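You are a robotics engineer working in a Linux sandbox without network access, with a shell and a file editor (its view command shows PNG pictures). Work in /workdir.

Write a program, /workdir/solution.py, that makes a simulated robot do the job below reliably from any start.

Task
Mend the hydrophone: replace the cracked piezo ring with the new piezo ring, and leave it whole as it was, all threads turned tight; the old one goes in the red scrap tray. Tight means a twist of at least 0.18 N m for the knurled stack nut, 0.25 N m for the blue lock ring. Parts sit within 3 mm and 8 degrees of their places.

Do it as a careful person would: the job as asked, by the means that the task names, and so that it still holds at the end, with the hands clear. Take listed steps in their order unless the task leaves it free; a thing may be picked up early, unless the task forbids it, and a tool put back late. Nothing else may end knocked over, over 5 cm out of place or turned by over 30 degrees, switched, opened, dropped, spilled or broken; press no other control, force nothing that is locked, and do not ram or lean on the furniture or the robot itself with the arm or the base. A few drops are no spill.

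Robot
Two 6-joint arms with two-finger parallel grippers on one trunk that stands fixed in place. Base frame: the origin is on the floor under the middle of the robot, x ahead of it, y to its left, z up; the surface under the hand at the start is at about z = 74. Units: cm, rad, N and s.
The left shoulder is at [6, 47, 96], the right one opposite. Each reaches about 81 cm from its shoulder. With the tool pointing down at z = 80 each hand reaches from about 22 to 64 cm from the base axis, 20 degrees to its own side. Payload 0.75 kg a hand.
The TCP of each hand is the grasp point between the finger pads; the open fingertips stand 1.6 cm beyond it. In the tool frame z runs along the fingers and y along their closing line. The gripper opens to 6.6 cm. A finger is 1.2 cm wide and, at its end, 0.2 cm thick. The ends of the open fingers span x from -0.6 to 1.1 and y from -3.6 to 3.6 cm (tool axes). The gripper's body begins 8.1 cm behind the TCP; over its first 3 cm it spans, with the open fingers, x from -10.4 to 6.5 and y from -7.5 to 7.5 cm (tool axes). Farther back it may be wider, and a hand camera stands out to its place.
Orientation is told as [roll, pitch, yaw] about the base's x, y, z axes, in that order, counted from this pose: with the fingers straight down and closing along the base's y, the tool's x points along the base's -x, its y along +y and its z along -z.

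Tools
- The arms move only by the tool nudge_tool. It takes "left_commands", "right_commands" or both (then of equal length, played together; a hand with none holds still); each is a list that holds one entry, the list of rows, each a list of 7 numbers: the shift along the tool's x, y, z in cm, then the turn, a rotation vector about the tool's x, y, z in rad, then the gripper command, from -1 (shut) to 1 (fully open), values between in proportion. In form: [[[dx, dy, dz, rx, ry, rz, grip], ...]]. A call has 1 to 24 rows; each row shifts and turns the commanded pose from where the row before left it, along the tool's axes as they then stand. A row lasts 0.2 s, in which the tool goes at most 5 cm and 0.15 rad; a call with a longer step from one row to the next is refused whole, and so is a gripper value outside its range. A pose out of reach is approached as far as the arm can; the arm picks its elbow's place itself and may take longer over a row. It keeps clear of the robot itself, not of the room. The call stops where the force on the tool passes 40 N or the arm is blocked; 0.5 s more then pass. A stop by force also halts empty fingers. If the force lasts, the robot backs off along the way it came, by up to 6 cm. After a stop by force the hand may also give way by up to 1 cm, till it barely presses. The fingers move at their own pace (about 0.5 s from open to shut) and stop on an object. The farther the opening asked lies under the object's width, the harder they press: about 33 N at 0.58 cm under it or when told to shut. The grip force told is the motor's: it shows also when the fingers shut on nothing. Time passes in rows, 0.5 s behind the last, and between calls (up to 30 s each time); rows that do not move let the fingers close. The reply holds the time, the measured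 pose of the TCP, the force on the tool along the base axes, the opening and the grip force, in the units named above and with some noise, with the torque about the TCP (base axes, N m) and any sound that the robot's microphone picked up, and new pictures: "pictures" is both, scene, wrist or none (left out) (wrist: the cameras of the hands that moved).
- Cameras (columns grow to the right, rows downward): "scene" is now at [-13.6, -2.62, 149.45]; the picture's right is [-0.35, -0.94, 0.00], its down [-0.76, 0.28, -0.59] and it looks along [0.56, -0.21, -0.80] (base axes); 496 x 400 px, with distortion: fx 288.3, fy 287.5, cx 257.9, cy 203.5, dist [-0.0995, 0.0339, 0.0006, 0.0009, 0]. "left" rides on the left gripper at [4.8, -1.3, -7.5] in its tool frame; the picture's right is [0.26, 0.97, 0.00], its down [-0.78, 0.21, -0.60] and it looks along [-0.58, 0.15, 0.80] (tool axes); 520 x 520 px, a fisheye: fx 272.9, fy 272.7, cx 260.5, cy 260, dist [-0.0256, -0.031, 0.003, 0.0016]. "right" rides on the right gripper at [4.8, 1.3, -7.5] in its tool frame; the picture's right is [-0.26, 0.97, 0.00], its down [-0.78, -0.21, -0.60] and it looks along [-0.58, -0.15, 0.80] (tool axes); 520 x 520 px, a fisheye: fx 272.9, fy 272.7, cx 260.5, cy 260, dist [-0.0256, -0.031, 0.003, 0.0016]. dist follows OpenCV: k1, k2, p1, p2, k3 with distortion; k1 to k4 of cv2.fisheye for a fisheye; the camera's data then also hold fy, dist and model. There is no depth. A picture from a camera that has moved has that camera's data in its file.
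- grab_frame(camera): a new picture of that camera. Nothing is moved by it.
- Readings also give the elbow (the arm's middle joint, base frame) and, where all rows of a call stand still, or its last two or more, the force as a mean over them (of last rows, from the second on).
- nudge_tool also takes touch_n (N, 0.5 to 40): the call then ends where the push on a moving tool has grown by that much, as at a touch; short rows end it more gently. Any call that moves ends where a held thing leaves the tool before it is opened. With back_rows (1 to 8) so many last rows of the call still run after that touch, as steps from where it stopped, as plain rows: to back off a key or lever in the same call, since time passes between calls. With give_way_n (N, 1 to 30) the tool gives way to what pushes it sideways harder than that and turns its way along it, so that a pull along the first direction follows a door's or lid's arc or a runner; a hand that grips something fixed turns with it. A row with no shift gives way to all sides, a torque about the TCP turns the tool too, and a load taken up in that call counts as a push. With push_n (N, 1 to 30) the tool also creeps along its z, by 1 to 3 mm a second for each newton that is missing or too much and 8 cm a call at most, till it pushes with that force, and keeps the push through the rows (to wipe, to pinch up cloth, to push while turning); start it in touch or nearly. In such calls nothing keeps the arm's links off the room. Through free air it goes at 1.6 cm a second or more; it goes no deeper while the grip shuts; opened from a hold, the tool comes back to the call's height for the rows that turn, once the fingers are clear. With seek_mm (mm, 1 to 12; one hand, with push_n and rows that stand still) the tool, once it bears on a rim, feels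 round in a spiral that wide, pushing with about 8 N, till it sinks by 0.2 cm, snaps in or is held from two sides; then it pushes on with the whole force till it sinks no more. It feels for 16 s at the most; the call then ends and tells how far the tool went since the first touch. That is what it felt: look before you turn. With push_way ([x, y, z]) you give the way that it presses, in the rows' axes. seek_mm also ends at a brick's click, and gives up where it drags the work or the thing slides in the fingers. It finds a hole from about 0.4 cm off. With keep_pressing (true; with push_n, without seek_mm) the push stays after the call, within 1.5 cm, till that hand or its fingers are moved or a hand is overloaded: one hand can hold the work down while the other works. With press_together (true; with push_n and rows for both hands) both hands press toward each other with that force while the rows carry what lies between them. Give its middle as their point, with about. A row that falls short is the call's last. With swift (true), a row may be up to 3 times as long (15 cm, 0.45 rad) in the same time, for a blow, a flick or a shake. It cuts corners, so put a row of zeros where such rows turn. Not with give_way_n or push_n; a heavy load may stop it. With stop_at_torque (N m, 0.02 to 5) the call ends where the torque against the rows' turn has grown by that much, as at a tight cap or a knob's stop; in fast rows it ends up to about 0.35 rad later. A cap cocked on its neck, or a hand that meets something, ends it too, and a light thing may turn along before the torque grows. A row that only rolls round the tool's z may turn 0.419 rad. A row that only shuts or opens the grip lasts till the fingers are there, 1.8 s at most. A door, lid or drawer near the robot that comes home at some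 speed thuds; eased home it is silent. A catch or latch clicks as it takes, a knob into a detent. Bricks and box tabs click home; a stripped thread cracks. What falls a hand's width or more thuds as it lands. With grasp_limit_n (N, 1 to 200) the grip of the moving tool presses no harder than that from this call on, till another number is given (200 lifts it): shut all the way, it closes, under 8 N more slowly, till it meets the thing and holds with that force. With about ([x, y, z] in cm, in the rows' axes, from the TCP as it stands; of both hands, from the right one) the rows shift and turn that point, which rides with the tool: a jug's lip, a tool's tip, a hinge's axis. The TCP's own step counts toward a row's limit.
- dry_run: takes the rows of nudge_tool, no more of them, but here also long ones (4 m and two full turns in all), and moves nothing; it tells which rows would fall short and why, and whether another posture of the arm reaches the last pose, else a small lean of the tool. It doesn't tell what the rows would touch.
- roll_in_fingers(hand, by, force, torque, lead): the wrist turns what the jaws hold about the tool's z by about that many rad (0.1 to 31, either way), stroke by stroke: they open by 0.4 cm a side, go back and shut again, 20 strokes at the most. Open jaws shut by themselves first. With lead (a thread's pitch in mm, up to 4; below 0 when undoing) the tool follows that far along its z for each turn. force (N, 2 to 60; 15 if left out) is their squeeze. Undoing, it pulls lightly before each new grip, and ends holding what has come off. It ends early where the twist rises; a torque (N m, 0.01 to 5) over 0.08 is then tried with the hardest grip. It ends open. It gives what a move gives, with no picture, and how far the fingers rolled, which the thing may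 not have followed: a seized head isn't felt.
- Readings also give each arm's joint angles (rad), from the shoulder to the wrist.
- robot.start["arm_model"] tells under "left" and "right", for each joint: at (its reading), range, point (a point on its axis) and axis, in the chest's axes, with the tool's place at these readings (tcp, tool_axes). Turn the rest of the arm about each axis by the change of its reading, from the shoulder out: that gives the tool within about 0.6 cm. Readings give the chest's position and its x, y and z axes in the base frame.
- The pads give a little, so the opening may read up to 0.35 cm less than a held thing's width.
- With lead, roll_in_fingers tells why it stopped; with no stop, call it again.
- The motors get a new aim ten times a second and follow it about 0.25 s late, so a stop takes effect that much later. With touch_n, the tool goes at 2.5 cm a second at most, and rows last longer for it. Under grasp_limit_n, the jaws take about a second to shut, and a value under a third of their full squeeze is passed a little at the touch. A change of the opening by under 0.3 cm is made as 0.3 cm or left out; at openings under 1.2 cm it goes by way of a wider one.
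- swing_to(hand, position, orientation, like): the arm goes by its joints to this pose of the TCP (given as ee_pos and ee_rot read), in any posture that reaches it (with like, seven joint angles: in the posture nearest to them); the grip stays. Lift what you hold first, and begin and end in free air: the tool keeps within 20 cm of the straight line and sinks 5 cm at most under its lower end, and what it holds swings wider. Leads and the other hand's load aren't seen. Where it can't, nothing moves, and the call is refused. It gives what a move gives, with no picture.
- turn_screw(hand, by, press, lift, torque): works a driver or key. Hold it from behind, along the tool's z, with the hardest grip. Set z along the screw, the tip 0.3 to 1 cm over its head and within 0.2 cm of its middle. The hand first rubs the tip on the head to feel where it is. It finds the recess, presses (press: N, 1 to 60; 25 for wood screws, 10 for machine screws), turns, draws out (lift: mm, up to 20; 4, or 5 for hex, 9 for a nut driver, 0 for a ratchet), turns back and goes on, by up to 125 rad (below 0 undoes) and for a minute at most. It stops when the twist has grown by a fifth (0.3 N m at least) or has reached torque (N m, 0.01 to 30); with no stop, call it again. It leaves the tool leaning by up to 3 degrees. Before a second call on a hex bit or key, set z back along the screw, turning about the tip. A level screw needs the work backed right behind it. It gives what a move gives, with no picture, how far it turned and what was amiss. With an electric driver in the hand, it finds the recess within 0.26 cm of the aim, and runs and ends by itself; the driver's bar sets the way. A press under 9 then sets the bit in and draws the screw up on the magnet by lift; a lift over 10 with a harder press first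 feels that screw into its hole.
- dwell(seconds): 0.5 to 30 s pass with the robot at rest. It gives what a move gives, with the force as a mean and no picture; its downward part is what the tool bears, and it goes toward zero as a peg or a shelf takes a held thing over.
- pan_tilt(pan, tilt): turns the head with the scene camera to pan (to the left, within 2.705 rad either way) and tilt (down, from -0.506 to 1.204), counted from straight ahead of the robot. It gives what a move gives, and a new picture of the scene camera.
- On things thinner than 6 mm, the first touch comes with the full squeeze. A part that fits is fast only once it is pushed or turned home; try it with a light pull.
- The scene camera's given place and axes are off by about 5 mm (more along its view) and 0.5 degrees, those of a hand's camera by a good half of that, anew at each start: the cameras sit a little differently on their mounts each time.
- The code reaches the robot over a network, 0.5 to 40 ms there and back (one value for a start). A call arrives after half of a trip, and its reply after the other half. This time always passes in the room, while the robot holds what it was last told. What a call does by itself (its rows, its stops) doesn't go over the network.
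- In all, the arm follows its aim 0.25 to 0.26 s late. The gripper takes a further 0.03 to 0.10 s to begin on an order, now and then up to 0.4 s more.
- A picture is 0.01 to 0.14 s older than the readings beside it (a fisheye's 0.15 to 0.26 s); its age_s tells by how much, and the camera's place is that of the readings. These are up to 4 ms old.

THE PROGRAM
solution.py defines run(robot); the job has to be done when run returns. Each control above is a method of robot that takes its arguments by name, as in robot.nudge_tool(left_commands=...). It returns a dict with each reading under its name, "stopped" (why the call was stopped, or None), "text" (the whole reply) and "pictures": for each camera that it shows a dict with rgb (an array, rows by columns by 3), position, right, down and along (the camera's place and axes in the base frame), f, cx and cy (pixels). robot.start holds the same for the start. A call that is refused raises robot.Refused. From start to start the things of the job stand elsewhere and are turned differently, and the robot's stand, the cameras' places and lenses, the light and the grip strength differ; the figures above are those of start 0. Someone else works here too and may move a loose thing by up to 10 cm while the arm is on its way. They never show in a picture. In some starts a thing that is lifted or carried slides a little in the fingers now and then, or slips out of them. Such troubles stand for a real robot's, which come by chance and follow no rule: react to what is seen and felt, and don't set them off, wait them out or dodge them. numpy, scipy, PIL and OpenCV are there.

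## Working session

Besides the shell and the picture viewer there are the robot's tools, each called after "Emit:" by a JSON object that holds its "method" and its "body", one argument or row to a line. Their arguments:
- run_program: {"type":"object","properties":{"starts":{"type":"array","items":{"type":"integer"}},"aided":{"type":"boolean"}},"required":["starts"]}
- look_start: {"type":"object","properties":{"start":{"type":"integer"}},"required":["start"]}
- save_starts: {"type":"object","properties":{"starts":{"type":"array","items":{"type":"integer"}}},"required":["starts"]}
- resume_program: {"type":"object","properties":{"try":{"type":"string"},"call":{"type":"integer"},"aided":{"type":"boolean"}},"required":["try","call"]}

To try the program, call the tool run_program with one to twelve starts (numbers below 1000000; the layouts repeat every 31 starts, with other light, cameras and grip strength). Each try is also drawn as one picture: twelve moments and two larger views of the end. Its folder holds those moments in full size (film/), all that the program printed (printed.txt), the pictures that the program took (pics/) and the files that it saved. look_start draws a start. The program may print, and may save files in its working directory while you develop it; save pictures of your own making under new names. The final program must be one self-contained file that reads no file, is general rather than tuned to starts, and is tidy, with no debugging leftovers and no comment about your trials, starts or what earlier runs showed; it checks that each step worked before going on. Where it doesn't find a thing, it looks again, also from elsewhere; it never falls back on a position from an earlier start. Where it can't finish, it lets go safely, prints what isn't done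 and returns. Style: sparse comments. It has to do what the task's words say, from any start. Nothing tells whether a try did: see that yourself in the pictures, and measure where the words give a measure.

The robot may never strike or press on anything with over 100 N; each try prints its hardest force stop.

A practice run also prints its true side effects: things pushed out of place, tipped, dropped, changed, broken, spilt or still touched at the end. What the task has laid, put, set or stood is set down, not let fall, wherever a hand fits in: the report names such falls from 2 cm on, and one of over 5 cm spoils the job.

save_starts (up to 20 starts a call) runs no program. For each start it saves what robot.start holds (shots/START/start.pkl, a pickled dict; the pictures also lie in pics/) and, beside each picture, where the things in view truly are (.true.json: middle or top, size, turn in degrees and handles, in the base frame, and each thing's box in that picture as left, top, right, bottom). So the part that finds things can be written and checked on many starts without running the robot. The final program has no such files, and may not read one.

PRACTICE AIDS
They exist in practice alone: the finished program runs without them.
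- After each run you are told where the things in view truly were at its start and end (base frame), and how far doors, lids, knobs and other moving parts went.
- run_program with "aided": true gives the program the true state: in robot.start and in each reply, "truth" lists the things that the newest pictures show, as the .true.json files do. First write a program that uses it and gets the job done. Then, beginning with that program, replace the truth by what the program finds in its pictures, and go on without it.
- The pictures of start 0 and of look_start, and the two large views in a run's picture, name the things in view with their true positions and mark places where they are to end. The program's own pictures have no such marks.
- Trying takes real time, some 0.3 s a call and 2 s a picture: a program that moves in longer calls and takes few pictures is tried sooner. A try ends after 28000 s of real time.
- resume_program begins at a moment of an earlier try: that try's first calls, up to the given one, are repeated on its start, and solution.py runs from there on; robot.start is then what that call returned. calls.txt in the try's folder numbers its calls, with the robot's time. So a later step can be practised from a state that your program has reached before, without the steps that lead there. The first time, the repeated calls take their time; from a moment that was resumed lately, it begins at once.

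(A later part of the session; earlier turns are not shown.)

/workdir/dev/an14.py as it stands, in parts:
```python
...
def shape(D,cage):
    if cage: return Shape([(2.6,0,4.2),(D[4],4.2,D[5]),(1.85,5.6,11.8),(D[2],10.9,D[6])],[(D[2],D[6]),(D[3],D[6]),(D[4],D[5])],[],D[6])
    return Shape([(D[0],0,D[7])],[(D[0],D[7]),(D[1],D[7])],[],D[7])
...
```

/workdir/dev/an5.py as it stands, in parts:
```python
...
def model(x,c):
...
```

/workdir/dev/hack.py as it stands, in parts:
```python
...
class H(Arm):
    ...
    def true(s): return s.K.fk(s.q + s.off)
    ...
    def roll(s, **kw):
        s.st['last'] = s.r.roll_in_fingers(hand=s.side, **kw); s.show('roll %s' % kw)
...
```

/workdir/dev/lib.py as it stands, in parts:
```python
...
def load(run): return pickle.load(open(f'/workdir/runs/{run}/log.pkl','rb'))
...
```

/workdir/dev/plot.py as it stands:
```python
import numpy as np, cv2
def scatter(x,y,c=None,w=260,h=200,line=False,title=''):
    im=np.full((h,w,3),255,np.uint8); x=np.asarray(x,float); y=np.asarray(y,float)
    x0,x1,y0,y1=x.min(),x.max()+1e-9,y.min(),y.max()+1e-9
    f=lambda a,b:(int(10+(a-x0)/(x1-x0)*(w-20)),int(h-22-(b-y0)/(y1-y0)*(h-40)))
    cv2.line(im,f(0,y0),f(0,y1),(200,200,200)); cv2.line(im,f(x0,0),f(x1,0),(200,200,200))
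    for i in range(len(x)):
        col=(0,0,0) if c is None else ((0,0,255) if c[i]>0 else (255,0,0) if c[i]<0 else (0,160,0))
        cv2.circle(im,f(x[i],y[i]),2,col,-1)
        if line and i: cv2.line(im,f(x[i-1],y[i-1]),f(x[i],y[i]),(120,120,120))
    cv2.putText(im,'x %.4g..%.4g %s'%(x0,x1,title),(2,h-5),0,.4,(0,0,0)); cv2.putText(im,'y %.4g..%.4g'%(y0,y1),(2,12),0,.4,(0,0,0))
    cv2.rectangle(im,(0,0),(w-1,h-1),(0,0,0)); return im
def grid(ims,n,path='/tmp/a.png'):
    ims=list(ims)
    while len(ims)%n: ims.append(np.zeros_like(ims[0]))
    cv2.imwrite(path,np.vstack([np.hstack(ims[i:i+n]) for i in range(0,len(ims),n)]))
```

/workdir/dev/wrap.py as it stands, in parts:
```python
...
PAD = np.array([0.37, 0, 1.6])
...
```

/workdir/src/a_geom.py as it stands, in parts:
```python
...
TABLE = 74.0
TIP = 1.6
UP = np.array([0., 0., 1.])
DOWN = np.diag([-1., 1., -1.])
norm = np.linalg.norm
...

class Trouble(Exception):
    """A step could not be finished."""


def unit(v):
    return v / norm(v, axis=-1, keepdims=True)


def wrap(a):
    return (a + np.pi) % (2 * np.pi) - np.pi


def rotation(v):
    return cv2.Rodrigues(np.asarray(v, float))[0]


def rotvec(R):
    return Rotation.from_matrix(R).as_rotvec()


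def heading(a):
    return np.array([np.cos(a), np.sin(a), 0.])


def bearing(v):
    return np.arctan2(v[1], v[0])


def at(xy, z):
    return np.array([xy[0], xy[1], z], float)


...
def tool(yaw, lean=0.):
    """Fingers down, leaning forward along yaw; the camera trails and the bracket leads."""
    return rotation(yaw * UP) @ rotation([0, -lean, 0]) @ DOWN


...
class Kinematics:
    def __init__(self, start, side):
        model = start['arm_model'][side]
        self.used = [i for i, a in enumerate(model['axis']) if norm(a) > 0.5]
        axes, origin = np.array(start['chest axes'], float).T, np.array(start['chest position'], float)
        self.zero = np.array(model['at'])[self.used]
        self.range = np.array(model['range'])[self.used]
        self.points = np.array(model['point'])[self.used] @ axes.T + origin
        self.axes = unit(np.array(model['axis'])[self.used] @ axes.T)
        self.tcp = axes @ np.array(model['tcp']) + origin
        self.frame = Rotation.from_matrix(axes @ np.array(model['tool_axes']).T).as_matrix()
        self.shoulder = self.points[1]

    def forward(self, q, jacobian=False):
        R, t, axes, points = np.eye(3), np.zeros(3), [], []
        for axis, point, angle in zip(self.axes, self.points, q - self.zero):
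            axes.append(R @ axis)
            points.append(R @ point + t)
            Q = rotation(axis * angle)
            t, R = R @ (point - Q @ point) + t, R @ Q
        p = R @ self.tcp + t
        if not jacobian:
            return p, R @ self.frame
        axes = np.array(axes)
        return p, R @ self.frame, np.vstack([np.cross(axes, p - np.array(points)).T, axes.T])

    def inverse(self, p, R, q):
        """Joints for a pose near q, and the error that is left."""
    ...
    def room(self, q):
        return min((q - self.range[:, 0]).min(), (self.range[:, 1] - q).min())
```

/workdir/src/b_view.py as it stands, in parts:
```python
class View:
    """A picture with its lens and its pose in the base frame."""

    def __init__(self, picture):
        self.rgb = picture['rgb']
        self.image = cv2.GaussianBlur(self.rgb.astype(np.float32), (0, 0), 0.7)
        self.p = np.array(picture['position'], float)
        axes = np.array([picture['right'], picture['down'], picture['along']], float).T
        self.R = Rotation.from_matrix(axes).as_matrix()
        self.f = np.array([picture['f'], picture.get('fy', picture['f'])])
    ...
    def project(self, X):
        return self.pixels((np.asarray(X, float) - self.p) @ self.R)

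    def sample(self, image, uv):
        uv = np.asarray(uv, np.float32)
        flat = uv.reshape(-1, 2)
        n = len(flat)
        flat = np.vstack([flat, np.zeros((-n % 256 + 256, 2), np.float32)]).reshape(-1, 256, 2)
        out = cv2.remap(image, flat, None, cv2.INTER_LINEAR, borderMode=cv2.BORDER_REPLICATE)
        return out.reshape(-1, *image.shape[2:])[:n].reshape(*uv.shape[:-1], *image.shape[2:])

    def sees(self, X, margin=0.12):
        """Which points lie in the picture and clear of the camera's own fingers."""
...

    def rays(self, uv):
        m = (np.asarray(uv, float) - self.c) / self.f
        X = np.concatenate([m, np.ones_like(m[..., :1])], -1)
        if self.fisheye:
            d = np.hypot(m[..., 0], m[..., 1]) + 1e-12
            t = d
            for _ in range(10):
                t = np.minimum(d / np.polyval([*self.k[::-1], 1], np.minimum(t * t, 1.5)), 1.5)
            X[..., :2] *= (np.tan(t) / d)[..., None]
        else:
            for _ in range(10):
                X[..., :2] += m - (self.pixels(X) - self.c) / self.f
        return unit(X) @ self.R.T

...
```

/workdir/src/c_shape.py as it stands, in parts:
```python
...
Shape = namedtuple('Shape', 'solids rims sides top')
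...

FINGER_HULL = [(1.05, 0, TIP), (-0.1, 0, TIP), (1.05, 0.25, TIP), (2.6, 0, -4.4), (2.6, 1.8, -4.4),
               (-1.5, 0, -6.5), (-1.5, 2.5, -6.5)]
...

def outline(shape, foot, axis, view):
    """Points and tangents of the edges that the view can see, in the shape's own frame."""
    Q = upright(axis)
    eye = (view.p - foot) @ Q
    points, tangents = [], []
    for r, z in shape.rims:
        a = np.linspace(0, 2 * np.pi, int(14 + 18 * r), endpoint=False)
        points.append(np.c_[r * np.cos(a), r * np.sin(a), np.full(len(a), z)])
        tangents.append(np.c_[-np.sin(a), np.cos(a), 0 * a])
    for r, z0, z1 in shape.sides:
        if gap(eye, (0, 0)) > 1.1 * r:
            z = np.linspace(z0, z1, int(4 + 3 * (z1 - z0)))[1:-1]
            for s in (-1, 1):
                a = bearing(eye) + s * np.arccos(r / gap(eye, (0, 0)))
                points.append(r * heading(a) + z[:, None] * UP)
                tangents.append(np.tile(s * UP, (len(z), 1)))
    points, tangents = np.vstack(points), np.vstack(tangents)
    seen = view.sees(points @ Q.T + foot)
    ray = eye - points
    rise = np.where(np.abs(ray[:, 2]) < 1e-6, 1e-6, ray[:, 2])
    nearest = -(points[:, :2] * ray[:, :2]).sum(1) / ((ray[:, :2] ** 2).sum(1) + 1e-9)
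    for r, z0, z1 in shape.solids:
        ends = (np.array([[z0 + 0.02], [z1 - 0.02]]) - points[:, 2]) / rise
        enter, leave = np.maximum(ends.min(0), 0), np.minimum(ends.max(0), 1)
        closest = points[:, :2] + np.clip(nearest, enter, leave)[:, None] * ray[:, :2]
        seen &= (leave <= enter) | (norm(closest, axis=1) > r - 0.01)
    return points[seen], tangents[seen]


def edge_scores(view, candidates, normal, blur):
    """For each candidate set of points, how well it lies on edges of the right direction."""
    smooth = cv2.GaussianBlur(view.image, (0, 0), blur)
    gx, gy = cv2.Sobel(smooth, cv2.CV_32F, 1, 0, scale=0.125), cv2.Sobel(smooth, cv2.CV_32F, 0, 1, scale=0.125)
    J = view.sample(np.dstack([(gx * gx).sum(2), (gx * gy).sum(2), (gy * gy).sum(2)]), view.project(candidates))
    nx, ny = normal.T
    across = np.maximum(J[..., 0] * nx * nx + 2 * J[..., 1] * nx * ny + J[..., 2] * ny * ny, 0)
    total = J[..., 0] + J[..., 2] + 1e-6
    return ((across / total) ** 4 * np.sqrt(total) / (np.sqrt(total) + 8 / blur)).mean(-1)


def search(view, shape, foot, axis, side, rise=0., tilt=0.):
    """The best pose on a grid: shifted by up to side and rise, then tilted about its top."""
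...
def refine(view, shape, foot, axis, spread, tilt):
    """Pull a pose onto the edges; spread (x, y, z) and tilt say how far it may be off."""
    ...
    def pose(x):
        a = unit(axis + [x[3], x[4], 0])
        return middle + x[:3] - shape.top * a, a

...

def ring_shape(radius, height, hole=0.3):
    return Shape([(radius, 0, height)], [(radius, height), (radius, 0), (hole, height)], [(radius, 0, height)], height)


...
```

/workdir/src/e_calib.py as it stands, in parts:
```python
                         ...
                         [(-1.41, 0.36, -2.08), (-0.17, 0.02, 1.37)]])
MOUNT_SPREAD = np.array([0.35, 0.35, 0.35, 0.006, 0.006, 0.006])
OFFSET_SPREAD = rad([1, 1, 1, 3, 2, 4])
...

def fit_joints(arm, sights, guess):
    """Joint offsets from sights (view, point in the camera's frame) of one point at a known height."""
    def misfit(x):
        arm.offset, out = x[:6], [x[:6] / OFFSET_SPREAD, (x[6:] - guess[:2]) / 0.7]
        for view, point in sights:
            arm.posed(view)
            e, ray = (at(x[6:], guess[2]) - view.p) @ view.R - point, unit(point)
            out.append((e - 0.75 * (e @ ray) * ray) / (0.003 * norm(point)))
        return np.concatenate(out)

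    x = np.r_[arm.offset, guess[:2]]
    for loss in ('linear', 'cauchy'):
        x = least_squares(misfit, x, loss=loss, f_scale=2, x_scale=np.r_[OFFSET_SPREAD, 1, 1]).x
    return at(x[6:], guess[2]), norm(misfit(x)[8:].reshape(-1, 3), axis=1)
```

View /tmp/a.png

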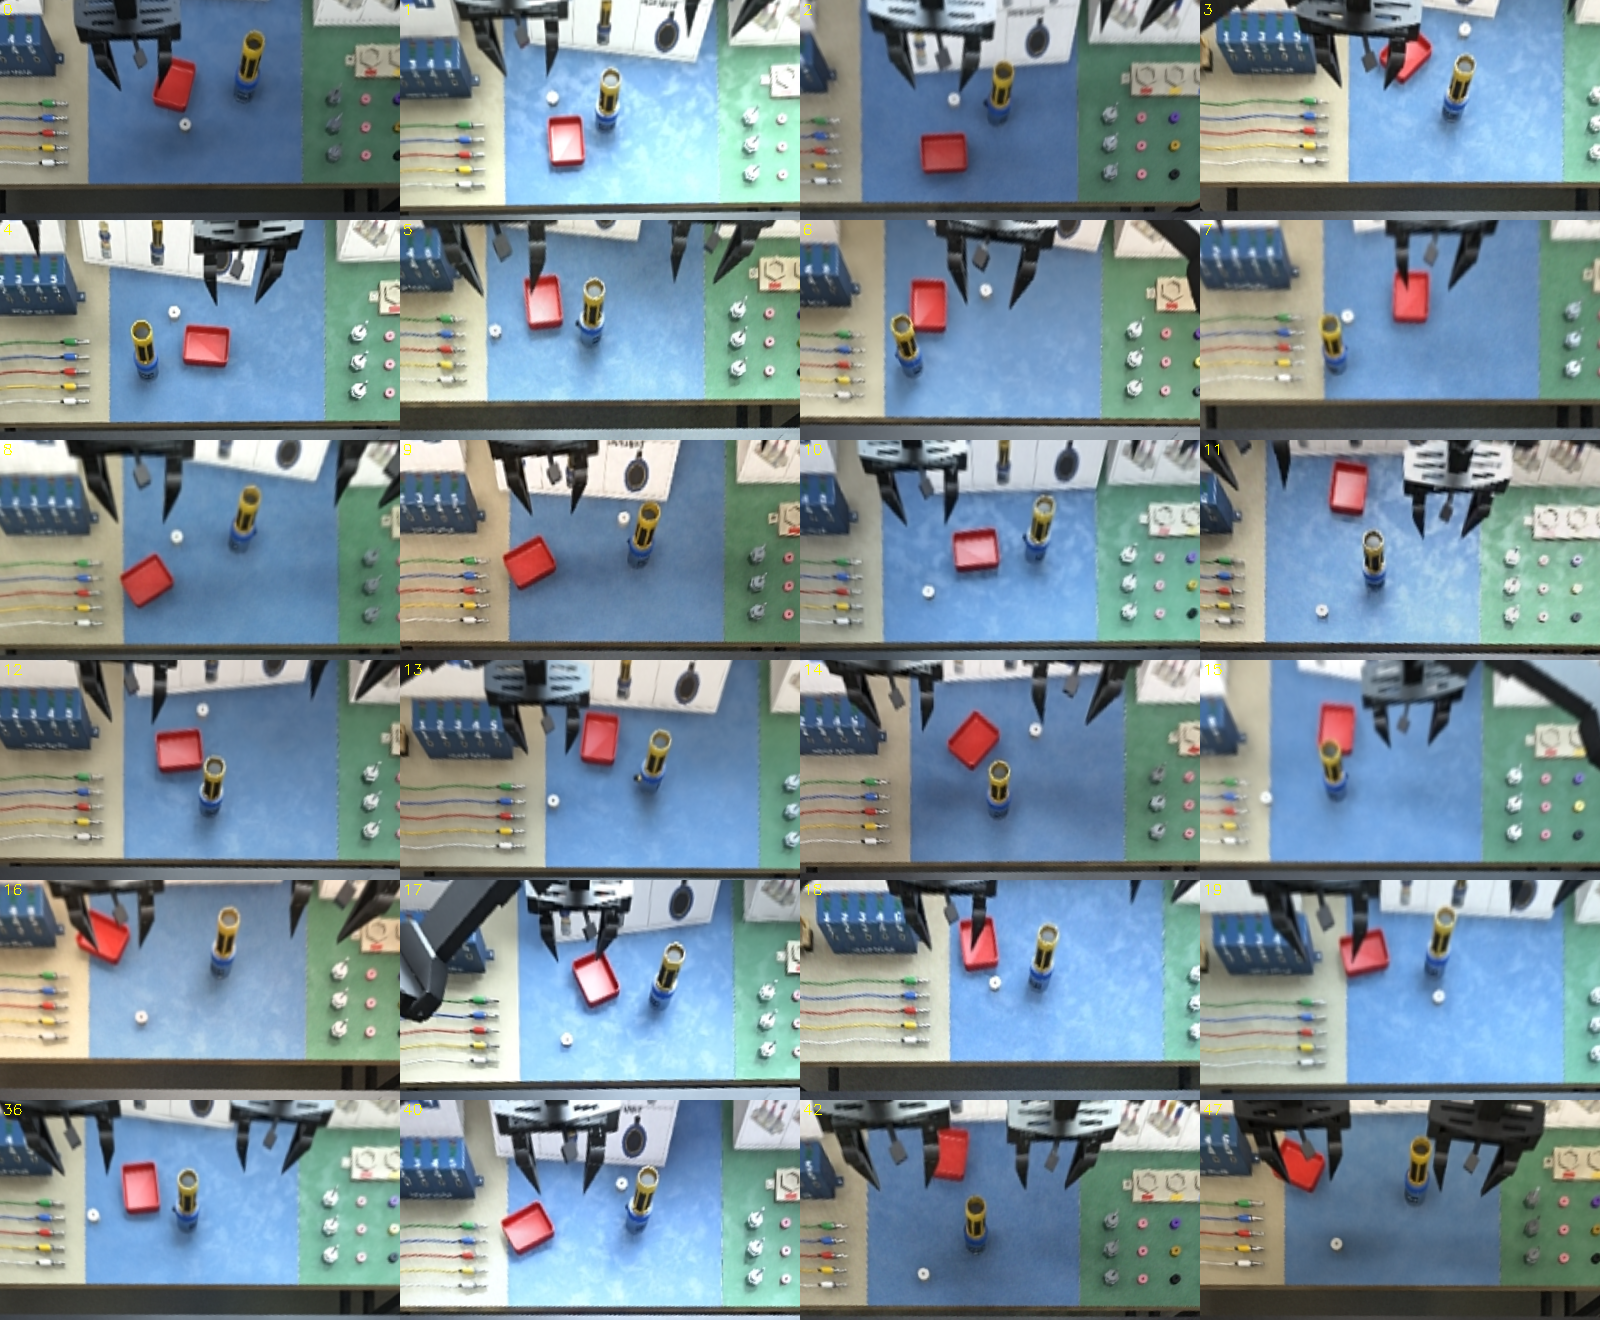

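```bash
cd /workdir; cat dev/an13.py | cut -c1-260; python - <<'E'
import sys; sys.path.insert(0,'/workdir/dev')
from lib import *
for s in (0,19):
    T=json.load(open(glob.glob(f'/workdir/shots/{s}/pics/*scene.true.json')[0])); T=T if isinstance(T,list) else T.get('things',T)
    print(s,[(t['name'],t.get('centre') or t.get('top'),t.get('size')) for t in T if any(k in t['name'] for k in('box','tester','foot','jack','leaflet','chart'))][:8])
L=load('029_start1'); print(L[35][2]['text'][-900:]); print([k for k in L[35][2]])
E
```

```text
from lib import *
from scipy.sparse import lil_matrix
def fing(G,w):
    xa,xb,za,xc,ta,xe,ye,yc,y0,zb=G; P=[];T=[]
    for s in (-1,1):
        A=np.array([xa,y0,za]);B=np.array([xb,y0,za+zb]);C=np.array([xc,yc,-3.]);A2=A+[0,ta,0];E=np.array([xe,ye,-3.])
        for a,b,fr in ((A2,E,np.linspace(.05,.7,8)),(B,A,np.linspace(.25,.75,4)),(C,B,1-np.linspace(.05,.8,8))):
            P.append((a+(b-a)*fr[:,None]+[0,w/2,0])*[1,s,1]); T.append(np.tile(unit(b-a)*[1,s,1]*s,(len(fr),1)))
    return np.vstack(P),np.vstack(T)
def coarse(v,uv,n):
    L=np.log(cv2.GaussianBlur(v.image.mean(2),(0,0),1)+15); sh=np.stack(np.meshgrid(np.arange(-22,23),np.arange(-22,23)),-1).reshape(-1,1,2)
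    sc=np.tanh((v.sample(L,uv+sh+2*n)-v.sample(L,uv+sh-2*n))/.5).mean(1); return sh[sc.argmax(),0]
sets=[]
for run in ('024_start10','024_start13','024_start4','024_start19'):
    L=load(run); 
    class Rb: start=L[0][2]
    l=Link(Rb); A={s:Arm(l,s) for s in ('left','right')}; T=truths(Rb.start); V={}
    for i,c,p,last,r,n in shots(run):
        l.reply=r; v=View(p); v.motors=A[c].motors; v.width=A[c].width; V.setdefault(c,[]).append(v)
    for c in V:
        name='yellow guard cage' if A[c].kin.forward(V[c][0].motors)[0][2]>90 else 'piezo ring'
        sets.append(dict(arm=A[c],views=V[c],cage=name[0]=='y',c=at(T[name]['centre'],74),eye=A[c].eye.copy(),gaze=A[c].gaze.copy(),run=run))
G=np.array([1.04,-.08,1.58,-.86,.05,2.2,1.2,.15,0,0]); sig=np.array([.25]*3+[.006]*3); col=np.ones(3)/3
def mount(S,m): S['arm'].eye=S['eye']+m[:3]; S['arm'].gaze=S['gaze']@rotation(m[3:])
def intool(v,S): v.p=S['arm'].eye; v.R=S['arm'].gaze
if __name__=='__main__':
  for S in sets: S['m']=np.zeros(6)
  for it,reach in enumerate((5,4,3,2,2,2)):
    for S in sets:
        S['f']=[]; mount(S,S['m'])
        for v in S['views']:
            intool(v,S); P,T=fing(G,v.width); uv,n=v.normals(P,T)
            if it==0:
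                for h in (slice(0,20),slice(20,40)): uv[h]+=coarse(v,uv[h],n[h])
            d,g=v.edges(uv,n,reach,col); S['f'].append((uv+d[:,None]*n,n,(g>6)*(v.width>2.9)))
    def res(x):
        o=[(x[:10]-G)/.3]
        for k,S in enumerate(sets):
            m=x[10+6*k:16+6*k]; mount(S,m); o.append(m/sig)
            for v,(q,n,ok) in zip(S['views'],S['f']):
                intool(v,S); o.append(((v.project(fing(x[:10],v.width)[0])-q)*n).sum(1)*ok/.5)
        return np.concatenate(o)
    o=least_squares(res,np.r_[G,np.concatenate([S['m'] for S in sets])],loss='soft_l1',max_nfev=12,x_scale='jac'); G=o.x[:10]
    for k,S in enumerate(sets): S['m']=o.x[10+6*k:16+6*k]
    print(it,G,np.median(abs(o.fun[o.fun!=0]))*.5)
  print(np.sqrt(np.diag(np.linalg.inv(o.jac.T@o.jac)))[:16])
  for S in sets:
    mount(S,S['m']); print(S['run'],S['arm'].side,S['m'])
    for v,(q,n,ok) in zip(S['views'],S['f']):
        intool(v,S); r=((v.project(fing(G,v.width)[0])-q)*n).sum(1)
        if S is sets[0] or S is sets[1]: print('  ',v.width,np.array([np.median(r[a:b]) for a,b in ((0,8),(8,12),(12,20),(20,28),(28,32),(32,40))]).round(2))
  pickle.dump((G,[S['m'] for S in sets]),open('/tmp/g.pkl','wb'))
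0 [('microphone foot', [43.1, -37.9, 76.4], [3.2, 3.7, 4.8]), ('microphone foot', [36.1, -37.9, 76.4], [3.2, 3.7, 4.8]), ('microphone foot', [50.1, -37.9, 76.4], [3.2, 3.7, 4.8])]
19 [('white jack plug', [29.4, 16.9, 74.7], [1.4, 1.4, 7.3]), ('yellow jack plug', [33.1, 16.9, 74.7], [1.4, 1.4, 7.3]), ('red jack plug', [36.8, 16.9, 74.7], [1.4, 1.4, 7.3]), ('blue jack plug', [40.5, 16.9, 74.7], [1.4, 1.4, 7.3]), ('green jack plug', [44.2, 16.9, 74.7], [1.4, 1.4, 7.3]), ('microphone foot', [38.1, -52.9, 76.4], [3.2, 3.7, 4.8]), ('microphone foot', [45.1, -52.9, 76.4], [3.2, 3.7, 4.8]), ('hydrophone leaflet', [75.4, -21.6, 87.3], [42.0, 19.3, 26.5])]
que: [-0.34, -0.05, -0.16]
left_grip_width: 1.15
left_gripper_force: 33.2
left_joint angles: [1.173, 1.08, 0.0, 0.927, 2.36, -0.469, 1.061]
left_elbow: [17.31, 20.0, 104.91]
right_ee_pos: [32.99, -19.75, 79.68]
right_ee_rot: [0.122, -0.026, 2.619]
right_wrist_force: [0.4, -0.4, 3.0]
right_ft_torque: [0.16, -0.11, -0.02]
right_grip_width: 3.95
right_gripper_force: 0.0
right_joint angles: [0.794, 0.471, 0.0, 1.854, -0.009, 0.941, -1.822]
right_elbow: [19.32, -33.5, 120.01]
right joints allow a turn about the tool's z of: [0.349, -1.222]
chest position: [-0.02, 0.01, 96.0]
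chest axes: [[1.0, 0.0, 0.0001], [0.0, 1.0, 0.0], [-0.0001, 0.0, 1.0]]
head pan, tilt: [0.059, 0.932]
stops so far: 1, the hardest at 40 N
stopped in row 7 (right hand): the force on the tool passed its limit at 40 N (the readings are from after the stop) (hand on the other arm); the commanded pose is now the measured one
['stopped', 'text', 't', 'left_ee_pos', 'left_ee_rot', 'left_wrist_force', 'left_ft_torque', 'left_grip_width', 'left_gripper_force', 'left_joint angles', 'left_elbow', 'right_ee_pos', 'right_ee_rot', 'right_wrist_force', 'right_ft_torque', 'right_grip_width', 'right_gripper_force', 'right_joint angles', 'right_elbow', "right joints allow a turn about the tool's z of", 'chest position', 'chest axes', 'head pan, tilt', 'stops so far', 'stopped in row 7 (right hand)', 'truth', 'pictures']
```

```bash
cd /workdir; mkdir -p old; cp -r src old/src_v1; python - <<'E'
import re
a=open('src/a_geom.py').read()
a=a.replace('''TIP = 1.6
''','''PAD = np.array([0.37, 0, 1.6])  # from the TCP to the middle of the fingertips: the point that all poses refer to
''')
a=a.replace('''class Trouble(Exception):
    """A step could not be finished."""
''','''class Trouble(Exception):
    """A step could not be finished."""


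class Dropped(Trouble):
    """What the hand held has left it."""
''')
a=a.replace('''        self.tcp = axes @ np.array(model['tcp']) + origin
        self.frame = Rotation.from_matrix(axes @ np.array(model['tool_axes']).T).as_matrix()
''','''        self.frame = Rotation.from_matrix(axes @ np.array(model['tool_axes']).T).as_matrix()
        self.pad = axes @ np.array(model['tcp']) + origin + self.frame @ PAD
''').replace('p = R @ self.tcp + t','p = R @ self.pad + t')
open('src/a_geom.py','w').write(a)
b=open('src/b_view.py').read()
b=b.replace('''0)



    def rays''','''0)

    def rays''')
b=b.replace('''class View:
''','''# A finger's corners, and the lines along which it stands out against what lies behind it, for a shut gripper.
FINGER_HULL = np.array([(1.05, 0, 1.6), (-0.1, 0, 1.6), (1.05, 0.25, 1.6), (2.6, 0, -4.4), (2.6, 1.8, -4.4),
                        (-1.5, 0, -6.5), (-1.5, 2.5, -6.5), (3.5, 0.1, -5.2), (3.5, 3.5, -5.2), (3.0, 0.1, -6.8),
                        (3.0, 3.5, -6.8)]) - PAD
FINGER_LINES = np.array([[(0.925, 0.33, 1.37), (1.533, 1.61, -1.62)], [(0.15, 0, 1.6), (0.635, 0, 1.6)],
                         [(-1.41, 0.36, -2.08), (-0.17, 0.02, 1.37)]]) - PAD


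class View:
''')
open('src/b_view.py','w').write(b)
c=open('src/c_shape.py').read()
c=c[:c.index('FINGER_HULL = [')].rstrip()+'\n\n\n'+c[c.index('def outline'):c.index('def ring_shape')].rstrip()+'\n'
open('src/c_shape.py','w').write('\n\n'+c)
E
cat > src/d_arm.py <<'E'


# How far each joint's command has to lead before friction lets the joint go.
PLAY = np.array([5.0, 10.5, 5.5, 1.5, 1.5, 4.8]) * 1e-3
OPENING = 6.6


class Link:
    """The robot, and its newest readings."""

    def __init__(self, robot):
        self.robot, self.reply = robot, robot.start

    def call(self, name, **arguments):
        try:
            reply = getattr(self.robot, name)(**arguments)
        except self.robot.Refused as refusal:
            raise Trouble(f'{name} was refused: {refusal}') from None
        if 'left_ee_pos' in reply:
            self.reply = reply
        return reply


class Arm:
    """One arm. Joints q are the motors' readings plus the offsets found by calibration."""

    def __init__(self, link, side):
        self.link, self.side = link, side
        self.kin = Kinematics(link.robot.start, side)
        self.offset = np.zeros(6)
        self.sag = np.array([0, -0.006, 0, 0, 0, 0])
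        self.opening, self.least_width = OPENING, -1.
        self.solved = (None, None)
        self.aim = self.motors + self.sag
        self.sights = []
        view = View(link.robot.start['pictures'][side])
        p, R = self.read_pose()
        self.eye, self.gaze = (view.p - p) @ R, R.T @ view.R

    def reading(self, name):
        return self.link.reply[f'{self.side}_{name}']

    def read_pose(self):
        R = Rotation.from_euler('xyz', self.reading('ee_rot')).as_matrix() @ DOWN
        return self.reading('ee_pos') + R @ PAD, R

    @property
    def motors(self):
        """The joint readings are coarse; the tool's reading refines them."""
        if self.solved[0] != self.link.reply['t']:
            coarse = np.array(self.reading('joint angles'))[self.kin.used]
            self.solved = self.link.reply['t'], self.kin.inverse(*self.read_pose(), coarse)[0]
        return self.solved[1]

    @property
    def q(self):
        return self.motors + self.offset

    @property
    def p(self):
        return self.kin.forward(self.q)[0]

    @property
    def R(self):
        return self.kin.forward(self.q)[1]

    @property
    def width(self):
        return self.reading('grip_width')

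    def facing(self, p):
        return bearing(p - self.kin.shoulder)

    def solve(self, p, R, near=None, room=0.06):
        """Joints for a pose, or None. Without near, the usual elbow-up posture with the wrist bent down."""
        if near is None:
            near = np.array([self.facing(p - 21 * R[:, 2]), 0.5, 1.3, 0, 1.2, 0])
            for _ in range(2):
                near[5] += rotvec(self.kin.forward(near)[1].T @ R)[2]
            q, miss = self.kin.inverse(p, R, near)
            q[5] = wrap(q[5])
            miss += q[4] < 0.25
        else:
            q, miss = self.kin.inverse(p, R, near)
        return q if miss < 0.02 and self.kin.room(q - self.offset) > room else None

    def reaches(self, p, R, *levels):
        return all(self.solve(at(p, z), R, room=0.12) is not None for z in (p[2], *levels))

    def line(self, p, R, step, start=None):
        """Joints along the straight way to a pose."""
        q = self.q if start is None else start
        p0, R0 = self.kin.forward(q)
        turn, way = rotvec(R0.T @ R), []
        for s in np.linspace(0, 1, 2 + int(max(norm(p - p0) / step, norm(turn) / 0.12)))[1:]:
            q = self.solve(p0 + s * (p - p0), R0 @ rotation(s * turn), q, room=0.01)
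            if q is None:
                raise Trouble(f'the {self.side} hand cannot reach {np.round(p, 1)}')
            way.append(q)
        return way

    def send(self, aims, may_stop=False, **options):
        """Command these motor angles in turn."""
        rows, grip = [], float(np.clip(2 * self.opening / OPENING - 1, -1, 1))
        poses = [(p - R @ PAD, R) for p, R in map(self.kin.forward, [self.aim, *aims])]
        for (p0, R0), (p, R) in zip(poses, poses[1:]):
            turn = rotvec(R0.T @ R)
            n = 1 + int(max(norm(p - p0) / 4.9, norm(turn) / 0.148))
            rows += [[*((p - p0) @ R0 @ rotation(turn * i / n) / n).tolist(), *(turn / n).tolist(), grip]
                     for i in range(n)]
        for chunk in np.array_split(rows, 1 + (len(rows) - 1) // 24):
            reply = self.link.call('nudge_tool', **{f'{self.side}_commands': [chunk.tolist()]}, **options)
            if reply['stopped']:
                break
        self.aim = self.motors if reply['stopped'] else aims[-1]
        if self.width < self.least_width:
            self.least_width = -1.
            raise Dropped(f'the {self.side} hand lost its load at {np.round(self.p, 1)}')
        if reply['stopped'] and not may_stop:
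            raise Trouble(f'the {self.side} hand was stopped at {np.round(self.p, 1)}: {reply["stopped"]}')
        return reply

    def follow(self, way, **options):
        """Take the joints along a way, leading each by its play; end in the middle of it, where they hold best."""
        rest, lead, aims = self.motors, np.zeros(6), []
        for q in way:
            q = q - self.offset
            moves = np.abs(q - rest) > 0.2 * PLAY
            lead = np.where(moves, np.sign(q - rest), lead)
            if not aims:
                aims.append(rest + 0.8 * lead * PLAY)
            rest = np.where(moves, q, rest)
            aims.append(rest + lead * PLAY)
        return self.send(np.array([*aims, aims[-1], rest + 0.3 * lead * PLAY]) + self.sag, **options)

    def shift(self, p, R=None, step=3., **options):
        return self.follow(self.line(p, self.R if R is None else R, step), **options)

    def settle(self, p, R, within=0.1, step=1., free=True):
        """Move till the readings agree with a pose; in free air, learn from the misses how the joints sag."""
        for _ in range(6 if free else 3):
            way = self.line(p, R, step)
            self.follow(way)
            miss = np.clip(way[-1] - self.q, -0.02, 0.02)
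            self.sag = self.sag + free * np.where(np.abs(miss) > 0.006, 0.7, 0.3) * miss
            if norm(self.p - p) < within:
                break

    def spin(self, p, yaw, by, rise=0., step=0.13, **options):
        """Turn the upright tool about the vertical through p."""
        q, way = self.q, []
        for s in np.linspace(0, 1, 2 + int(abs(by) / step))[1:]:
            q = self.solve(p + s * rise * UP, tool(yaw + s * by), q, room=0.01)
            if q is None:
                raise Trouble(f'the {self.side} wrist cannot turn that far')
            way.append(q)
        return self.follow(way, **options)

    def travel(self, p, R):
        """To a pose in free air: the tool goes straight and turns as the joints do."""
        q = self.solve(p, R)
        if q is None:
            raise Trouble(f'the {self.side} hand cannot reach {np.round(p, 1)}')
        start, p0, way = self.q, self.p, []
        for s in np.linspace(0, 1, 2 + int(max(norm(p - p0) / 3.5, np.abs(q - start).max() / 0.12)))[1:]:
            between = start + s * (q - start)
            straight = self.solve(p0 + s * (p - p0), self.kin.forward(between)[1], between)
            way.append(between if straight is None else straight)
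        self.follow(way)
        if np.abs(self.q - q).max() > 0.1:
            raise Trouble(f'the {self.side} arm got no further than {np.round(self.p, 1)}')

    def open(self, opening=OPENING):
        self.opening, self.least_width = opening, -1.
        self.send([self.aim])

    def grip(self, force, low, high):
        """Shut the jaws; true if they stop between these widths."""
        self.opening = 0.
        self.send([self.aim], grasp_limit_n=force)
        held = low <= self.width <= high
        self.least_width = low - 0.3 if held else -1.
        return held

    def relax(self):
        """Take the strain off whatever the hand touches."""
        self.send([self.motors + self.sag])

    def look(self):
        view = View(self.send([self.aim], pictures='wrist')['pictures'][self.side])
        view.motors, view.width = self.motors, self.width
        return self.posed(view)

    def posed(self, view):
        p, R = self.kin.forward(view.motors + self.offset)
        view.p, view.R, view.hand = p + R @ self.eye, R @ self.gaze, (p, R, view.width)
        return view
E
python - <<'E'
e=open('/workdir/src/e_calib.py').read()
e='\n\n'+e[e.index('MOUNT_SPREAD = '):e.index('def fit_joints')]+'''def fit_joints(arm):
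    """Joint offsets from arm.sights: groups of (motors, point in the camera's frame), each of the cage's top."""
    def tops(offset):
        for group in arm.sights:
            poses = [arm.kin.forward(motors + offset) for motors, _ in group]
            points = np.array([point for _, point in group])
            seen = np.array([p + R @ (arm.eye + arm.gaze @ point) for (p, R), point in zip(poses, points)])
            rays = unit(np.array([R @ arm.gaze @ point for (_, R), point in zip(poses, points)]))
            yield seen, rays, norm(points, axis=1)

    def misfit(x):
        out = [x[:6] / OFFSET_SPREAD]
        for (seen, rays, distance), xy in zip(tops(x[:6]), x[6:].reshape(-1, 2)):
            e = seen - at(xy, TABLE + WHOLE.top)
            out.append(((e - 0.75 * (e * rays).sum(1, keepdims=True) * rays) / (0.003 * distance[:, None])).ravel())
        return np.concatenate(out)

    x = np.r_[arm.offset, np.ravel([np.median(seen, 0)[:2] for seen, _, _ in tops(arm.offset)])]
    for loss in ('linear', 'cauchy'):
        x = least_squares(misfit, x, loss=loss, f_scale=2, x_scale=np.r_[OFFSET_SPREAD, np.ones(len(x) - 6)]).x
    arm.offset = x[:6]
    return at(x[-2:], TABLE), norm(misfit(x)[6:].reshape(-1, 3), axis=1)[-len(arm.sights[-1]):]
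'''
open('/workdir/src/f_calib.py','w').write(e)
E
rm src/e_calib.py
cat > src/e_find.py <<'E'


WHOLE = Shape([(2.6, 0, 4.2), (2.83, 4.2, 5.6), (1.85, 5.6, 11.8), (2.117, 10.9, 12.6)],
              [(2.117, 12.6), (1.898, 12.6), (2.83, 5.6), (2.83, 4.2)], [(2.117, 10.9, 12.6), (2.83, 4.2, 5.6)], 12.6)
GLAND_LEVEL = 2.1
TRAY_HALF, TRAY_HEIGHT = (5.5, 4.25), 2.4
CELL = 0.25
BENCH = np.stack(np.mgrid[20:78:CELL, -56:46:CELL], -1)
Mat = namedtuple('Mat', 'front right left')
Tray = namedtuple('Tray', 'middle angle')


def from_above(view, z):
    """Log colours of the bench as the view shows it at a level, and the cells that it does see."""
    X = np.dstack([BENCH, np.full(BENCH.shape[:2], z)])
    return np.log(view.sample(view.image, view.project(X)) + 10), view.sees(X)


def mat_mask(colour):
    tone = np.median(colour[(np.abs(BENCH - (40, -8)) < (9, 14)).all(-1)], 0)
    blue, tone = colour[..., 2:] - colour[..., :2], tone[2] - tone[:2]
    return (blue > 0.35 * tone).all(-1)


def find_mat(view):
    mask = mat_mask(from_above(view, TABLE)[0])
    x, y = BENCH[:, 0, 0], BENCH[0, :, 1]
    across = cv2.medianBlur((mask[(x > 31) & (x < 48)].mean(0) > 0.2).astype(np.uint8)[None], 13)[0]
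    right, left = y[(across == 0) & (y < -8)].max(initial=y[0]), y[(across == 0) & (y > -8)].min(initial=y[-1])
    along = mask[:, (y > right) & (y < left)].mean(1)
    return Mat(x[(along < 0.4) & (x < 36)].max(initial=x[0]), right, left) if left - right > 30 else None


def over_mat(mat, xy, margin):
    return (xy[..., 0] > mat.front + margin) & (xy[..., 1] > mat.right + margin) & (xy[..., 1] < mat.left - margin)


def largest_patch(mask, bridge):
    """Cells of the largest patch, with gaps of up to bridge closed."""
    joined = cv2.dilate(mask.astype(np.uint8), np.ones((int(bridge / CELL) | 1,) * 2, np.uint8))
    labels = cv2.connectedComponents(joined)[1] * mask
    return BENCH[labels == 1 + np.bincount(labels.ravel(), minlength=2)[1:].argmax()]


def find_cage(view, mat):
    """The hydrophone's foot, roughly, from the yellow of its cage."""
    colour, seen = from_above(view, TABLE + 10)
    r, g, b = np.moveaxis(colour, -1, 0)
    cells = largest_patch(seen & over_mat(mat, BENCH, -3) & (g - b > 0.5) & (r - g > -0.1) & (r - g < 0.5), 1.3)
    return at(cells.mean(0), TABLE) if len(cells) * CELL ** 2 > 4 else None


def find_tray(view, mat):
    colour, seen = from_above(view, TABLE + TRAY_HEIGHT / 2)
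    cells = largest_patch(seen & over_mat(mat, BENCH, -5) & (colour[..., 0] - colour[..., 1:].max(-1) > 0.45), 1.3)
    if len(cells) < 100:
        return None
    corners = cv2.boxPoints(cv2.minAreaRect(cells.astype(np.float32)))
    short, long = sorted(np.diff(corners[:3], axis=0), key=norm)
    return Tray(at(corners.mean(0), TABLE), bearing(long)) if 7.5 < norm(short) and 10 < norm(long) < 15 else None


def find_strays(view, mat, known):
    """Small things on the mat that the known blocks do not account for, the plainest first."""
    colour, seen = from_above(view, TABLE + 0.8)
    on_mat, inner = mat_mask(colour), cv2.blur(colour, (5, 5))
    steps = np.round(2.4 / CELL * np.array([heading(a)[:2] for a in np.arange(12) * np.pi / 6])).astype(int)
    around = np.array([np.roll(colour, s, (0, 1)) for s in steps])
    merit = np.sort(norm(around - inner, axis=-1), 0)[2]
    merit *= seen & over_mat(mat, BENCH, -2.5) & (np.mean([np.roll(on_mat, s, (0, 1)) for s in steps], 0) > 0.3)
    merit = cv2.GaussianBlur(merit, (0, 0), 2)
    peaks = (merit > 0.2) & (merit == cv2.dilate(merit, np.ones((13, 13), np.uint8)))
    places = [at(xy, TABLE) for xy in BENCH[peaks][np.argsort(-merit[peaks])]]
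    return [p for p in places if clearance(np.linspace(p + 0.8 * UP, view.p, 120), 0, known) > 0.5]


def find_gland(views, foot):
    """The way that the black cable gland points, or None."""
    angles = np.arange(180) * np.pi / 90
    X = foot + GLAND_LEVEL * UP + np.array([[r * heading(a) for r in (3.3, 3.6, 3.9)] for a in angles])
    merit, count = np.zeros(180), np.zeros(180)
    for view in views:
        seen = (view.sees(X) & unhidden(WHOLE, (X - foot).reshape(-1, 3), view.p - foot).reshape(180, 3)).all(1)
        light = np.log(view.sample(view.image, view.project(X))[..., 2] + 10).mean(1)
        seen = seen & np.roll(seen, 8) & np.roll(seen, -8)
        merit += seen * (np.minimum(np.roll(light, 8), np.roll(light, -8)) - light)
        count += seen
    merit = np.convolve(np.tile(merit / np.maximum(count, 1), 3), np.hanning(11) / 5, 'same')[180:360]
    return angles[merit.argmax()] if merit.max() > 0.25 else None


def fit_whole(view, foot, side, rise, tilt):
    return refine(view, WHOLE, *search(view, WHOLE, foot, UP, side, rise, tilt), [1, 1, 1], 0.1)
E
python - <<'E'
c=open('/workdir/src/c_shape.py').read()
old=c[c.index("    seen = view.sees(points @ Q.T + foot)"):c.index("def edge_scores")]
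c=c.replace(old,'''    seen = view.sees(points @ Q.T + foot) & unhidden(shape, points, eye)
    return points[seen], tangents[seen]


''')
c=c.replace('def outline(','''def unhidden(shape, points, eye):
    """Which points the shape does not hide from the eye, all in the shape's own frame."""
    seen, ray = np.ones(len(points), bool), eye - points
    rise = np.where(np.abs(ray[:, 2]) < 1e-6, 1e-6, ray[:, 2])
    nearest = -(points[:, :2] * ray[:, :2]).sum(1) / ((ray[:, :2] ** 2).sum(1) + 1e-9)
    for r, z0, z1 in shape.solids:
        ends = (np.array([[z0 + 0.02], [z1 - 0.02]]) - points[:, 2]) / rise
        enter, leave = np.maximum(ends.min(0), 0), np.minimum(ends.max(0), 1)
        closest = points[:, :2] + np.clip(nearest, enter, leave)[:, None] * ray[:, :2]
        seen &= (leave <= enter) | (norm(closest, axis=1) > r - 0.01)
    return seen


def outline(''')
open('/workdir/src/c_shape.py','w').write(c)
E
cat > src/g_room.py <<'E'


# The hand as balls (x, y, z, radius) in the tool's frame; a finger's y counts from its inner face.
FINGER_BALLS = np.array([(0.4, 0.1, 1.2, 0.55), (0.3, 0.3, 0.3, 0.85), (0.2, 0.6, -1, 1.35), (0.1, 1, -2.6, 1.9),
                         (0.2, 1.5, -4.6, 2.4), (0.5, 1.6, -6.3, 2.6)])
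BODY_BALLS = np.array([*[(0, y, -9.6, 2.2) for y in (-5.5, -2, 2, 5.5)], (4.4, 0, -8.6, 2.5), (-4.5, 0, -11, 2.6),
                       (-9.2, 0, -11.2, 2.7), (0, 0, -13, 4), (0, 0, -17, 4), (0, 0, -21, 4.5)])


def hand_balls(p, R, opening):
    finger = FINGER_BALLS + [0, opening / 2, 0, 0]
    balls = np.vstack([finger, finger * [1, -1, 1, 1], BODY_BALLS])
    return np.asarray(p)[..., None, :] + (balls[:, :3] - PAD) @ np.swapaxes(R, -1, -2), balls[:, 3]


# What is in the way is a list of upright blocks: x, y, half length, half width, angle, rounding, top.
def post(xy, radius, top):
    return [xy[0], xy[1], 0, 0, 0, radius, top]


def box(x0, x1, y0, y1, top):
    return [(x0 + x1) / 2, (y0 + y1) / 2, (x1 - x0) / 2, (y1 - y0) / 2, 0, 0, top]


def tray_block(tray):
    return [*tray.middle[:2], *TRAY_HALF, tray.angle, 0, TABLE + TRAY_HEIGHT]


def body_blocks(foot):
    return [post(foot, 4.2, TABLE + 2.9), post(foot, 2.9, TABLE + 5.6), post(foot, 2.2, TABLE + WHOLE.top)]


def hand_blocks(p, R, opening):
    return [post(c, r, c[2] + r) for c, r in zip(*hand_balls(p, R, opening))]


def surroundings(mat, back=55.):
    """The robot's stand, the kits on either side of the mat, and the leaflet that leans back behind it."""
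    return [box(-20, 19.5, -70, 70, TABLE + 10), box(20, 80, mat.right - 40, mat.right - 4.5, TABLE + 5),
            box(20, 80, mat.left + 3, mat.left + 40, TABLE + 1.6), box(47, 80, mat.left + 5, mat.left + 40, TABLE + 11),
            *[box(max(back, 55) + 2 * i, 99, -70, 70, TABLE + 4 * i + 4) for i in range(7)]]


def clearance(centres, radii, blocks):
    """The least distance from a set of balls (the last axis but one) to the blocks."""
    x, y, length, width, angle, rounding, top = np.array(blocks, float).T
    dx, dy, above = centres[..., :1] - x, centres[..., 1:2] - y, centres[..., 2:] - top
    u = np.abs(dx * np.cos(angle) + dy * np.sin(angle)) - length
    v = np.abs(dy * np.cos(angle) - dx * np.sin(angle)) - width
    side = np.hypot(np.maximum(u, 0), np.maximum(v, 0)) - rounding
    return (np.where(above > 0, np.hypot(np.maximum(side, 0), above), side).min(-1) - radii).min(-1)
E
cat > dev/t1.py <<'E'
from lib import *
import time
t0=time.time()
for s in list(range(20))+list(range(31,51)):
    S=start(s); v=View(S['pictures']['scene'])
    T=json.load(open(glob.glob(f'/workdir/shots/{s%31}/pics/*scene.true.json')[0])); T=T if isinstance(T,list) else T.get('things',T); d={t['name']:t for t in T}
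    g=lambda n:np.array(d[n].get('centre') or d[n].get('top'))[:2]
    m=find_mat(v); c=find_cage(v,m); t=find_tray(v,m)
    known=body_blocks(at(g('yellow guard cage'),74) if c is None else c)+([tray_block(t)] if t else [])
    st=find_strays(v,m,known)
    print(s,np.array(m),'cage',None if c is None else (c[:2]-g('yellow guard cage')).round(1),'tray',t and ((t.middle[:2]-g('red scrap tray')).round(1),round((np.degrees(t.angle)-d['red scrap tray']['yaw']+90)%180-90)),'ring',*[(p[:2]-g('piezo ring')).round(1) for p in st[:4]])
print(time.time()-t0)
E
python dev/t1.py
```

```text
0 [ 29.25 -30.75  23.25] cage [-0.2 -0.2] tray (array([ 0.2, -0.1]), 1) ring [10.6 16.8] [ 0.6 -0.2] [34.4 20. ] [25.1  1.8]
1 [ 24.   -20.    19.25] cage [-1.6  1. ] tray (array([-0.1,  0.6]), 2) ring [8.2 1.7] [12.8  1.2] [ 7.  13.4] [-27.8   0.7]
2 [ 24.5  -24.75  30.  ] cage [-0.5  1.1] tray (array([0.6, 1.2]), 0) ring [0.9 1.5] [ 4.9 -0.8] [ 5.6 12. ] [21.2 21.4]
3 [ 29.75 -46.     8.  ] cage [-0.2 -0.3] tray None ring [-11.7  18.2] [-11.7  15.6] [-0.2 20.9] [-37.4 -21.6]
4 [ 24.75 -36.5   18.  ] cage [-0.  -0.5] tray (array([ 0.7, -0.7]), 0) ring [  5.6 -10.4] [ 9.1 -9.6] [  5.1 -21.8] [ 20.1 -31.6]
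5 [ 30.25 -31.25  23.5 ] cage [-0.6  0. ] tray (array([ 1.6, -0. ]), 0) ring [ 16.4 -44.8] [-16.4 -48.4] [-16.4 -40.4] [-16.6  -8.6]
6 [ 25.75 -30.5   24.25] cage [0.3 0.1] tray (array([2.4, 0.6]), -1) ring [2.3 5.8] [ 0.  -6.6] [16.3 -1.6] [2.8 0.4]
7 [ 30.25 -40.    14.  ] cage [0.1 0.9] tray (array([1.6, 0.6]), -2) ring [ 14.6 -12.9] [ 24.2 -34.9] [  9.9 -25.2] [-19.6 -40.2]
8 [ 24.25 -39.75  14.25] cage [-0.7  1. ] tray (array([0.1, 1. ]), -1) ring [11.7  2. ] [7.2 3.2] [ 11.5 -39.5] [0.7 1. ]
9 [ 24.75 -36.25  18.  ] cage [ 0.2 -0.5] tray (array([ 0.7, -0.5]), -1) ring [ 4.9 11.6] [ 3.6 23.1] [ 1.1 -0.7] [ 23.4 -15.4]
10 [ 24.5  -29.5   24.75] cage [-0.4  1.4] tray None ring [23.8 -4.6] [20.8 -3.8] [14.4 -6.3] [ 6.1 -7.6]
11 [ 24.   -25.25  29.25] cage None tray (array([0.7, 0.4]), 0) ring [ 21.1 -23.9] [33.8 10.1] [ 24.4 -30.2] [ 23.6 -23.4]
12 [ 25.25 -39.75  14.5 ] cage [0.1 0.8] tray (array([1.5, 0.8]), 0) ring [ 5.  11.6] [ 1.  12.6] [  7.3 -27. ] [1.8 0.8]
13 [ 23. -45.   9.] cage [-2.7  0.6] tray (array([-0.8,  0.3]), 0) ring [16.4 -4.3] [13.4 -3.6] [-0.6 -0. ] [23.6 -0. ]
14 [ 24.75 -36.25  17.75] cage [-1.4 -0.6] tray (array([ 0.7, -0.8]), -1) ring [ 6.9 26.2] [ 3.1 26.9] [ 5.4 -2.1] [ 9.9 -1.6]
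15 [ 24.5  -25.75  28.  ] cage [-1.2 -0.6] tray (array([ 0.2, -0.4]), -1) ring [ 26.4 -48.2] [ 17.1 -29.6] [ 15.4 -41.6] [ 24.4 -25.6]
16 [ 30.5 -31.5  23. ] cage [-0.5 -0.7] tray (array([ 2.3, -0.4]), 1) ring [21.6 -0.8] [ 24.4 -38.6] [25.8 -1.8] [30.6 -2.1]
17 [ 24.75 -38.75  15.75] cage None tray None ring [19.5 -1. ] [23.   5.2] [ 15. -10.] [-10.7  -5. ]
18 [ 29.75 -46.25   8.  ] cage [-0.2 -0.5] tray (array([ 0.8, -0.7]), 0) ring [ 28.8 -36.5] [ 23.5 -35.2] [24.8  0.2] [20.5  3.5]
19 [ 24.   -46.25   8.75] cage [-0.3  0.1] tray (array([0.7, 0.2]), 1) ring [ 0.6 -0.4] [23.2 19.3] [25.2 17.3] [-22.4   7.6]
31 [ 28.5  -30.75  23.5 ] cage [-1.8 -0. ] tray None ring [ 8.4 17.5] [23.4 -1.2] [13.8 -1.5] [19.6  0.5]
32 [ 24.  -35.5   0. ] cage [-0.8  0.2] tray None ring [ 12.2 -40.6] [-16.5  -5.1] [ 16.5 -41.6] [-5.2 -6.4]
33 [ 24.25 -25.75  28.5 ] cage [-0.5 -0. ] tray (array([0.2, 0.1]), 0) ring [22.4 15.4] [25.2 19.2] [0.4 0.2] [12.1 23.2]
34 [ 32.5  -45.     8.25] cage None tray None ring [-0.7  6.1] [-11.7  26.2] [  4.1 -16.4] [-12.4  14.2]
35 [ 23.75 -35.    19.5 ] cage [-1.5  0.7] tray (array([-0.3,  0.8]), 0) ring [ 3.1 -0.1] [ 14.4 -19.1] [  3.4 -12.8] [0.1 1.2]
36 [ 29.   -29.75  24.  ] cage [-1.1  0.5] tray (array([0.1, 0.6]), 0) ring [13.1 -2.9] [ 13.8 -36.6] [ 17.4 -36.6] [17.4 -2.9]
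37 [ 32.25 -30.25  23.75] cage [-1.1 -0.1] tray (array([0.6, 0.4]), 1) ring [15.3 -3.9] [3.  3.4] [ 1.8 -8.2] [ 10.8 -11.4]
38 [ 30.   -40.75  13.5 ] cage [0.  0.3] tray (array([1.3, 0.1]), 0) ring [ 11.6 -10.4] [  7.4 -22.4] [ 20.9 -31.2] [-20.1 -43.6]
39 [ 24.   -40.25  13.75] cage [-1.2  0.5] tray (array([0.1, 0.3]), -1) ring [5.  1.5] [17.5 -3. ] [ 4.2 12.5] [9.  0.2]
40 [ 28.75 -35.75  18.5 ] cage None tray (array([-0.5, -0.1]), -2) ring [-0.6  8.6] [-0.9 21.1] [-0.4 -0.2] [12.8 12.8]
41 [ 24.   -29.25  25.  ] cage [-0.6  1.4] tray (array([-0.1,  1.3]), 0) ring [26.1  8.2] [0.1 1.4] [38.6 11.2] [41.4  6.4]
42 [ 23.75 -25.    28.5 ] cage [-1.8  0.3] tray (array([-0.5, -0.1]), 2) ring [ 22.8 -24.6] [ 25.8 -24.4] [-0.4  0.3] [23.6 -0.9]
43 [ 24.5  -40.25  14.5 ] cage None tray (array([1. , 0.6]), 3) ring [5.3 2.8] [-5.5 19. ] [-2.2  6.6] [1.  0.8]
44 [ 25.25 -45.5    8.5 ] cage [-0.9  0.4] tray (array([ 1.6, -0. ]), 0) ring [26.1 -4.6] [22.4 -3.8] [-16.4 -24.3] [-16.4 -18. ]
45 [ 24.5 -35.5  18.5] cage [-1.5  0.1] tray (array([0.6, 0.1]), 0) ring [ 6.9 31.4] [ 3.6 31.4] [18.1 28.6] [ 0.9 -0.1]
46 [ 23.5  -25.25  28.25] cage [-1.3 -0.2] tray (array([-1.1, -0. ]), 0) ring [ 24.4 -45.6] [ 13.8 -39.4] [ 15.6 -27.2] [ 13.4 -28.4]
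47 [ 29. -30.  24.] cage [-0.7  0.4] tray (array([0.2, 0.9]), 0) ring [21.6  0.9] [18.6  1.7] [ 19.1 -25. ] [ 15.8 -25. ]
48 [ 25.25 -39.5   14.75] cage [-0.1  1.6] tray None ring [22.3  9.8] [ 22.3 -13.2] [13.   4.5] [19.8  6.2]
49 [ 33.   -45.75   8.5 ] cage [-1.4  0.2] tray (array([0.9, 0. ]), -3) ring [ 28.8 -33. ] [ 8. 12.] [19.8 -5. ] [ 1.  -0.2]
50 [ 24.25 -47.5    7.25] cage None tray (array([ 0.7, -1.2]), -1) ring [24.9 16.6] [ 0.9 -1.7] [22.9  9. ] [21.2 11.6]
5.520169496536255
```

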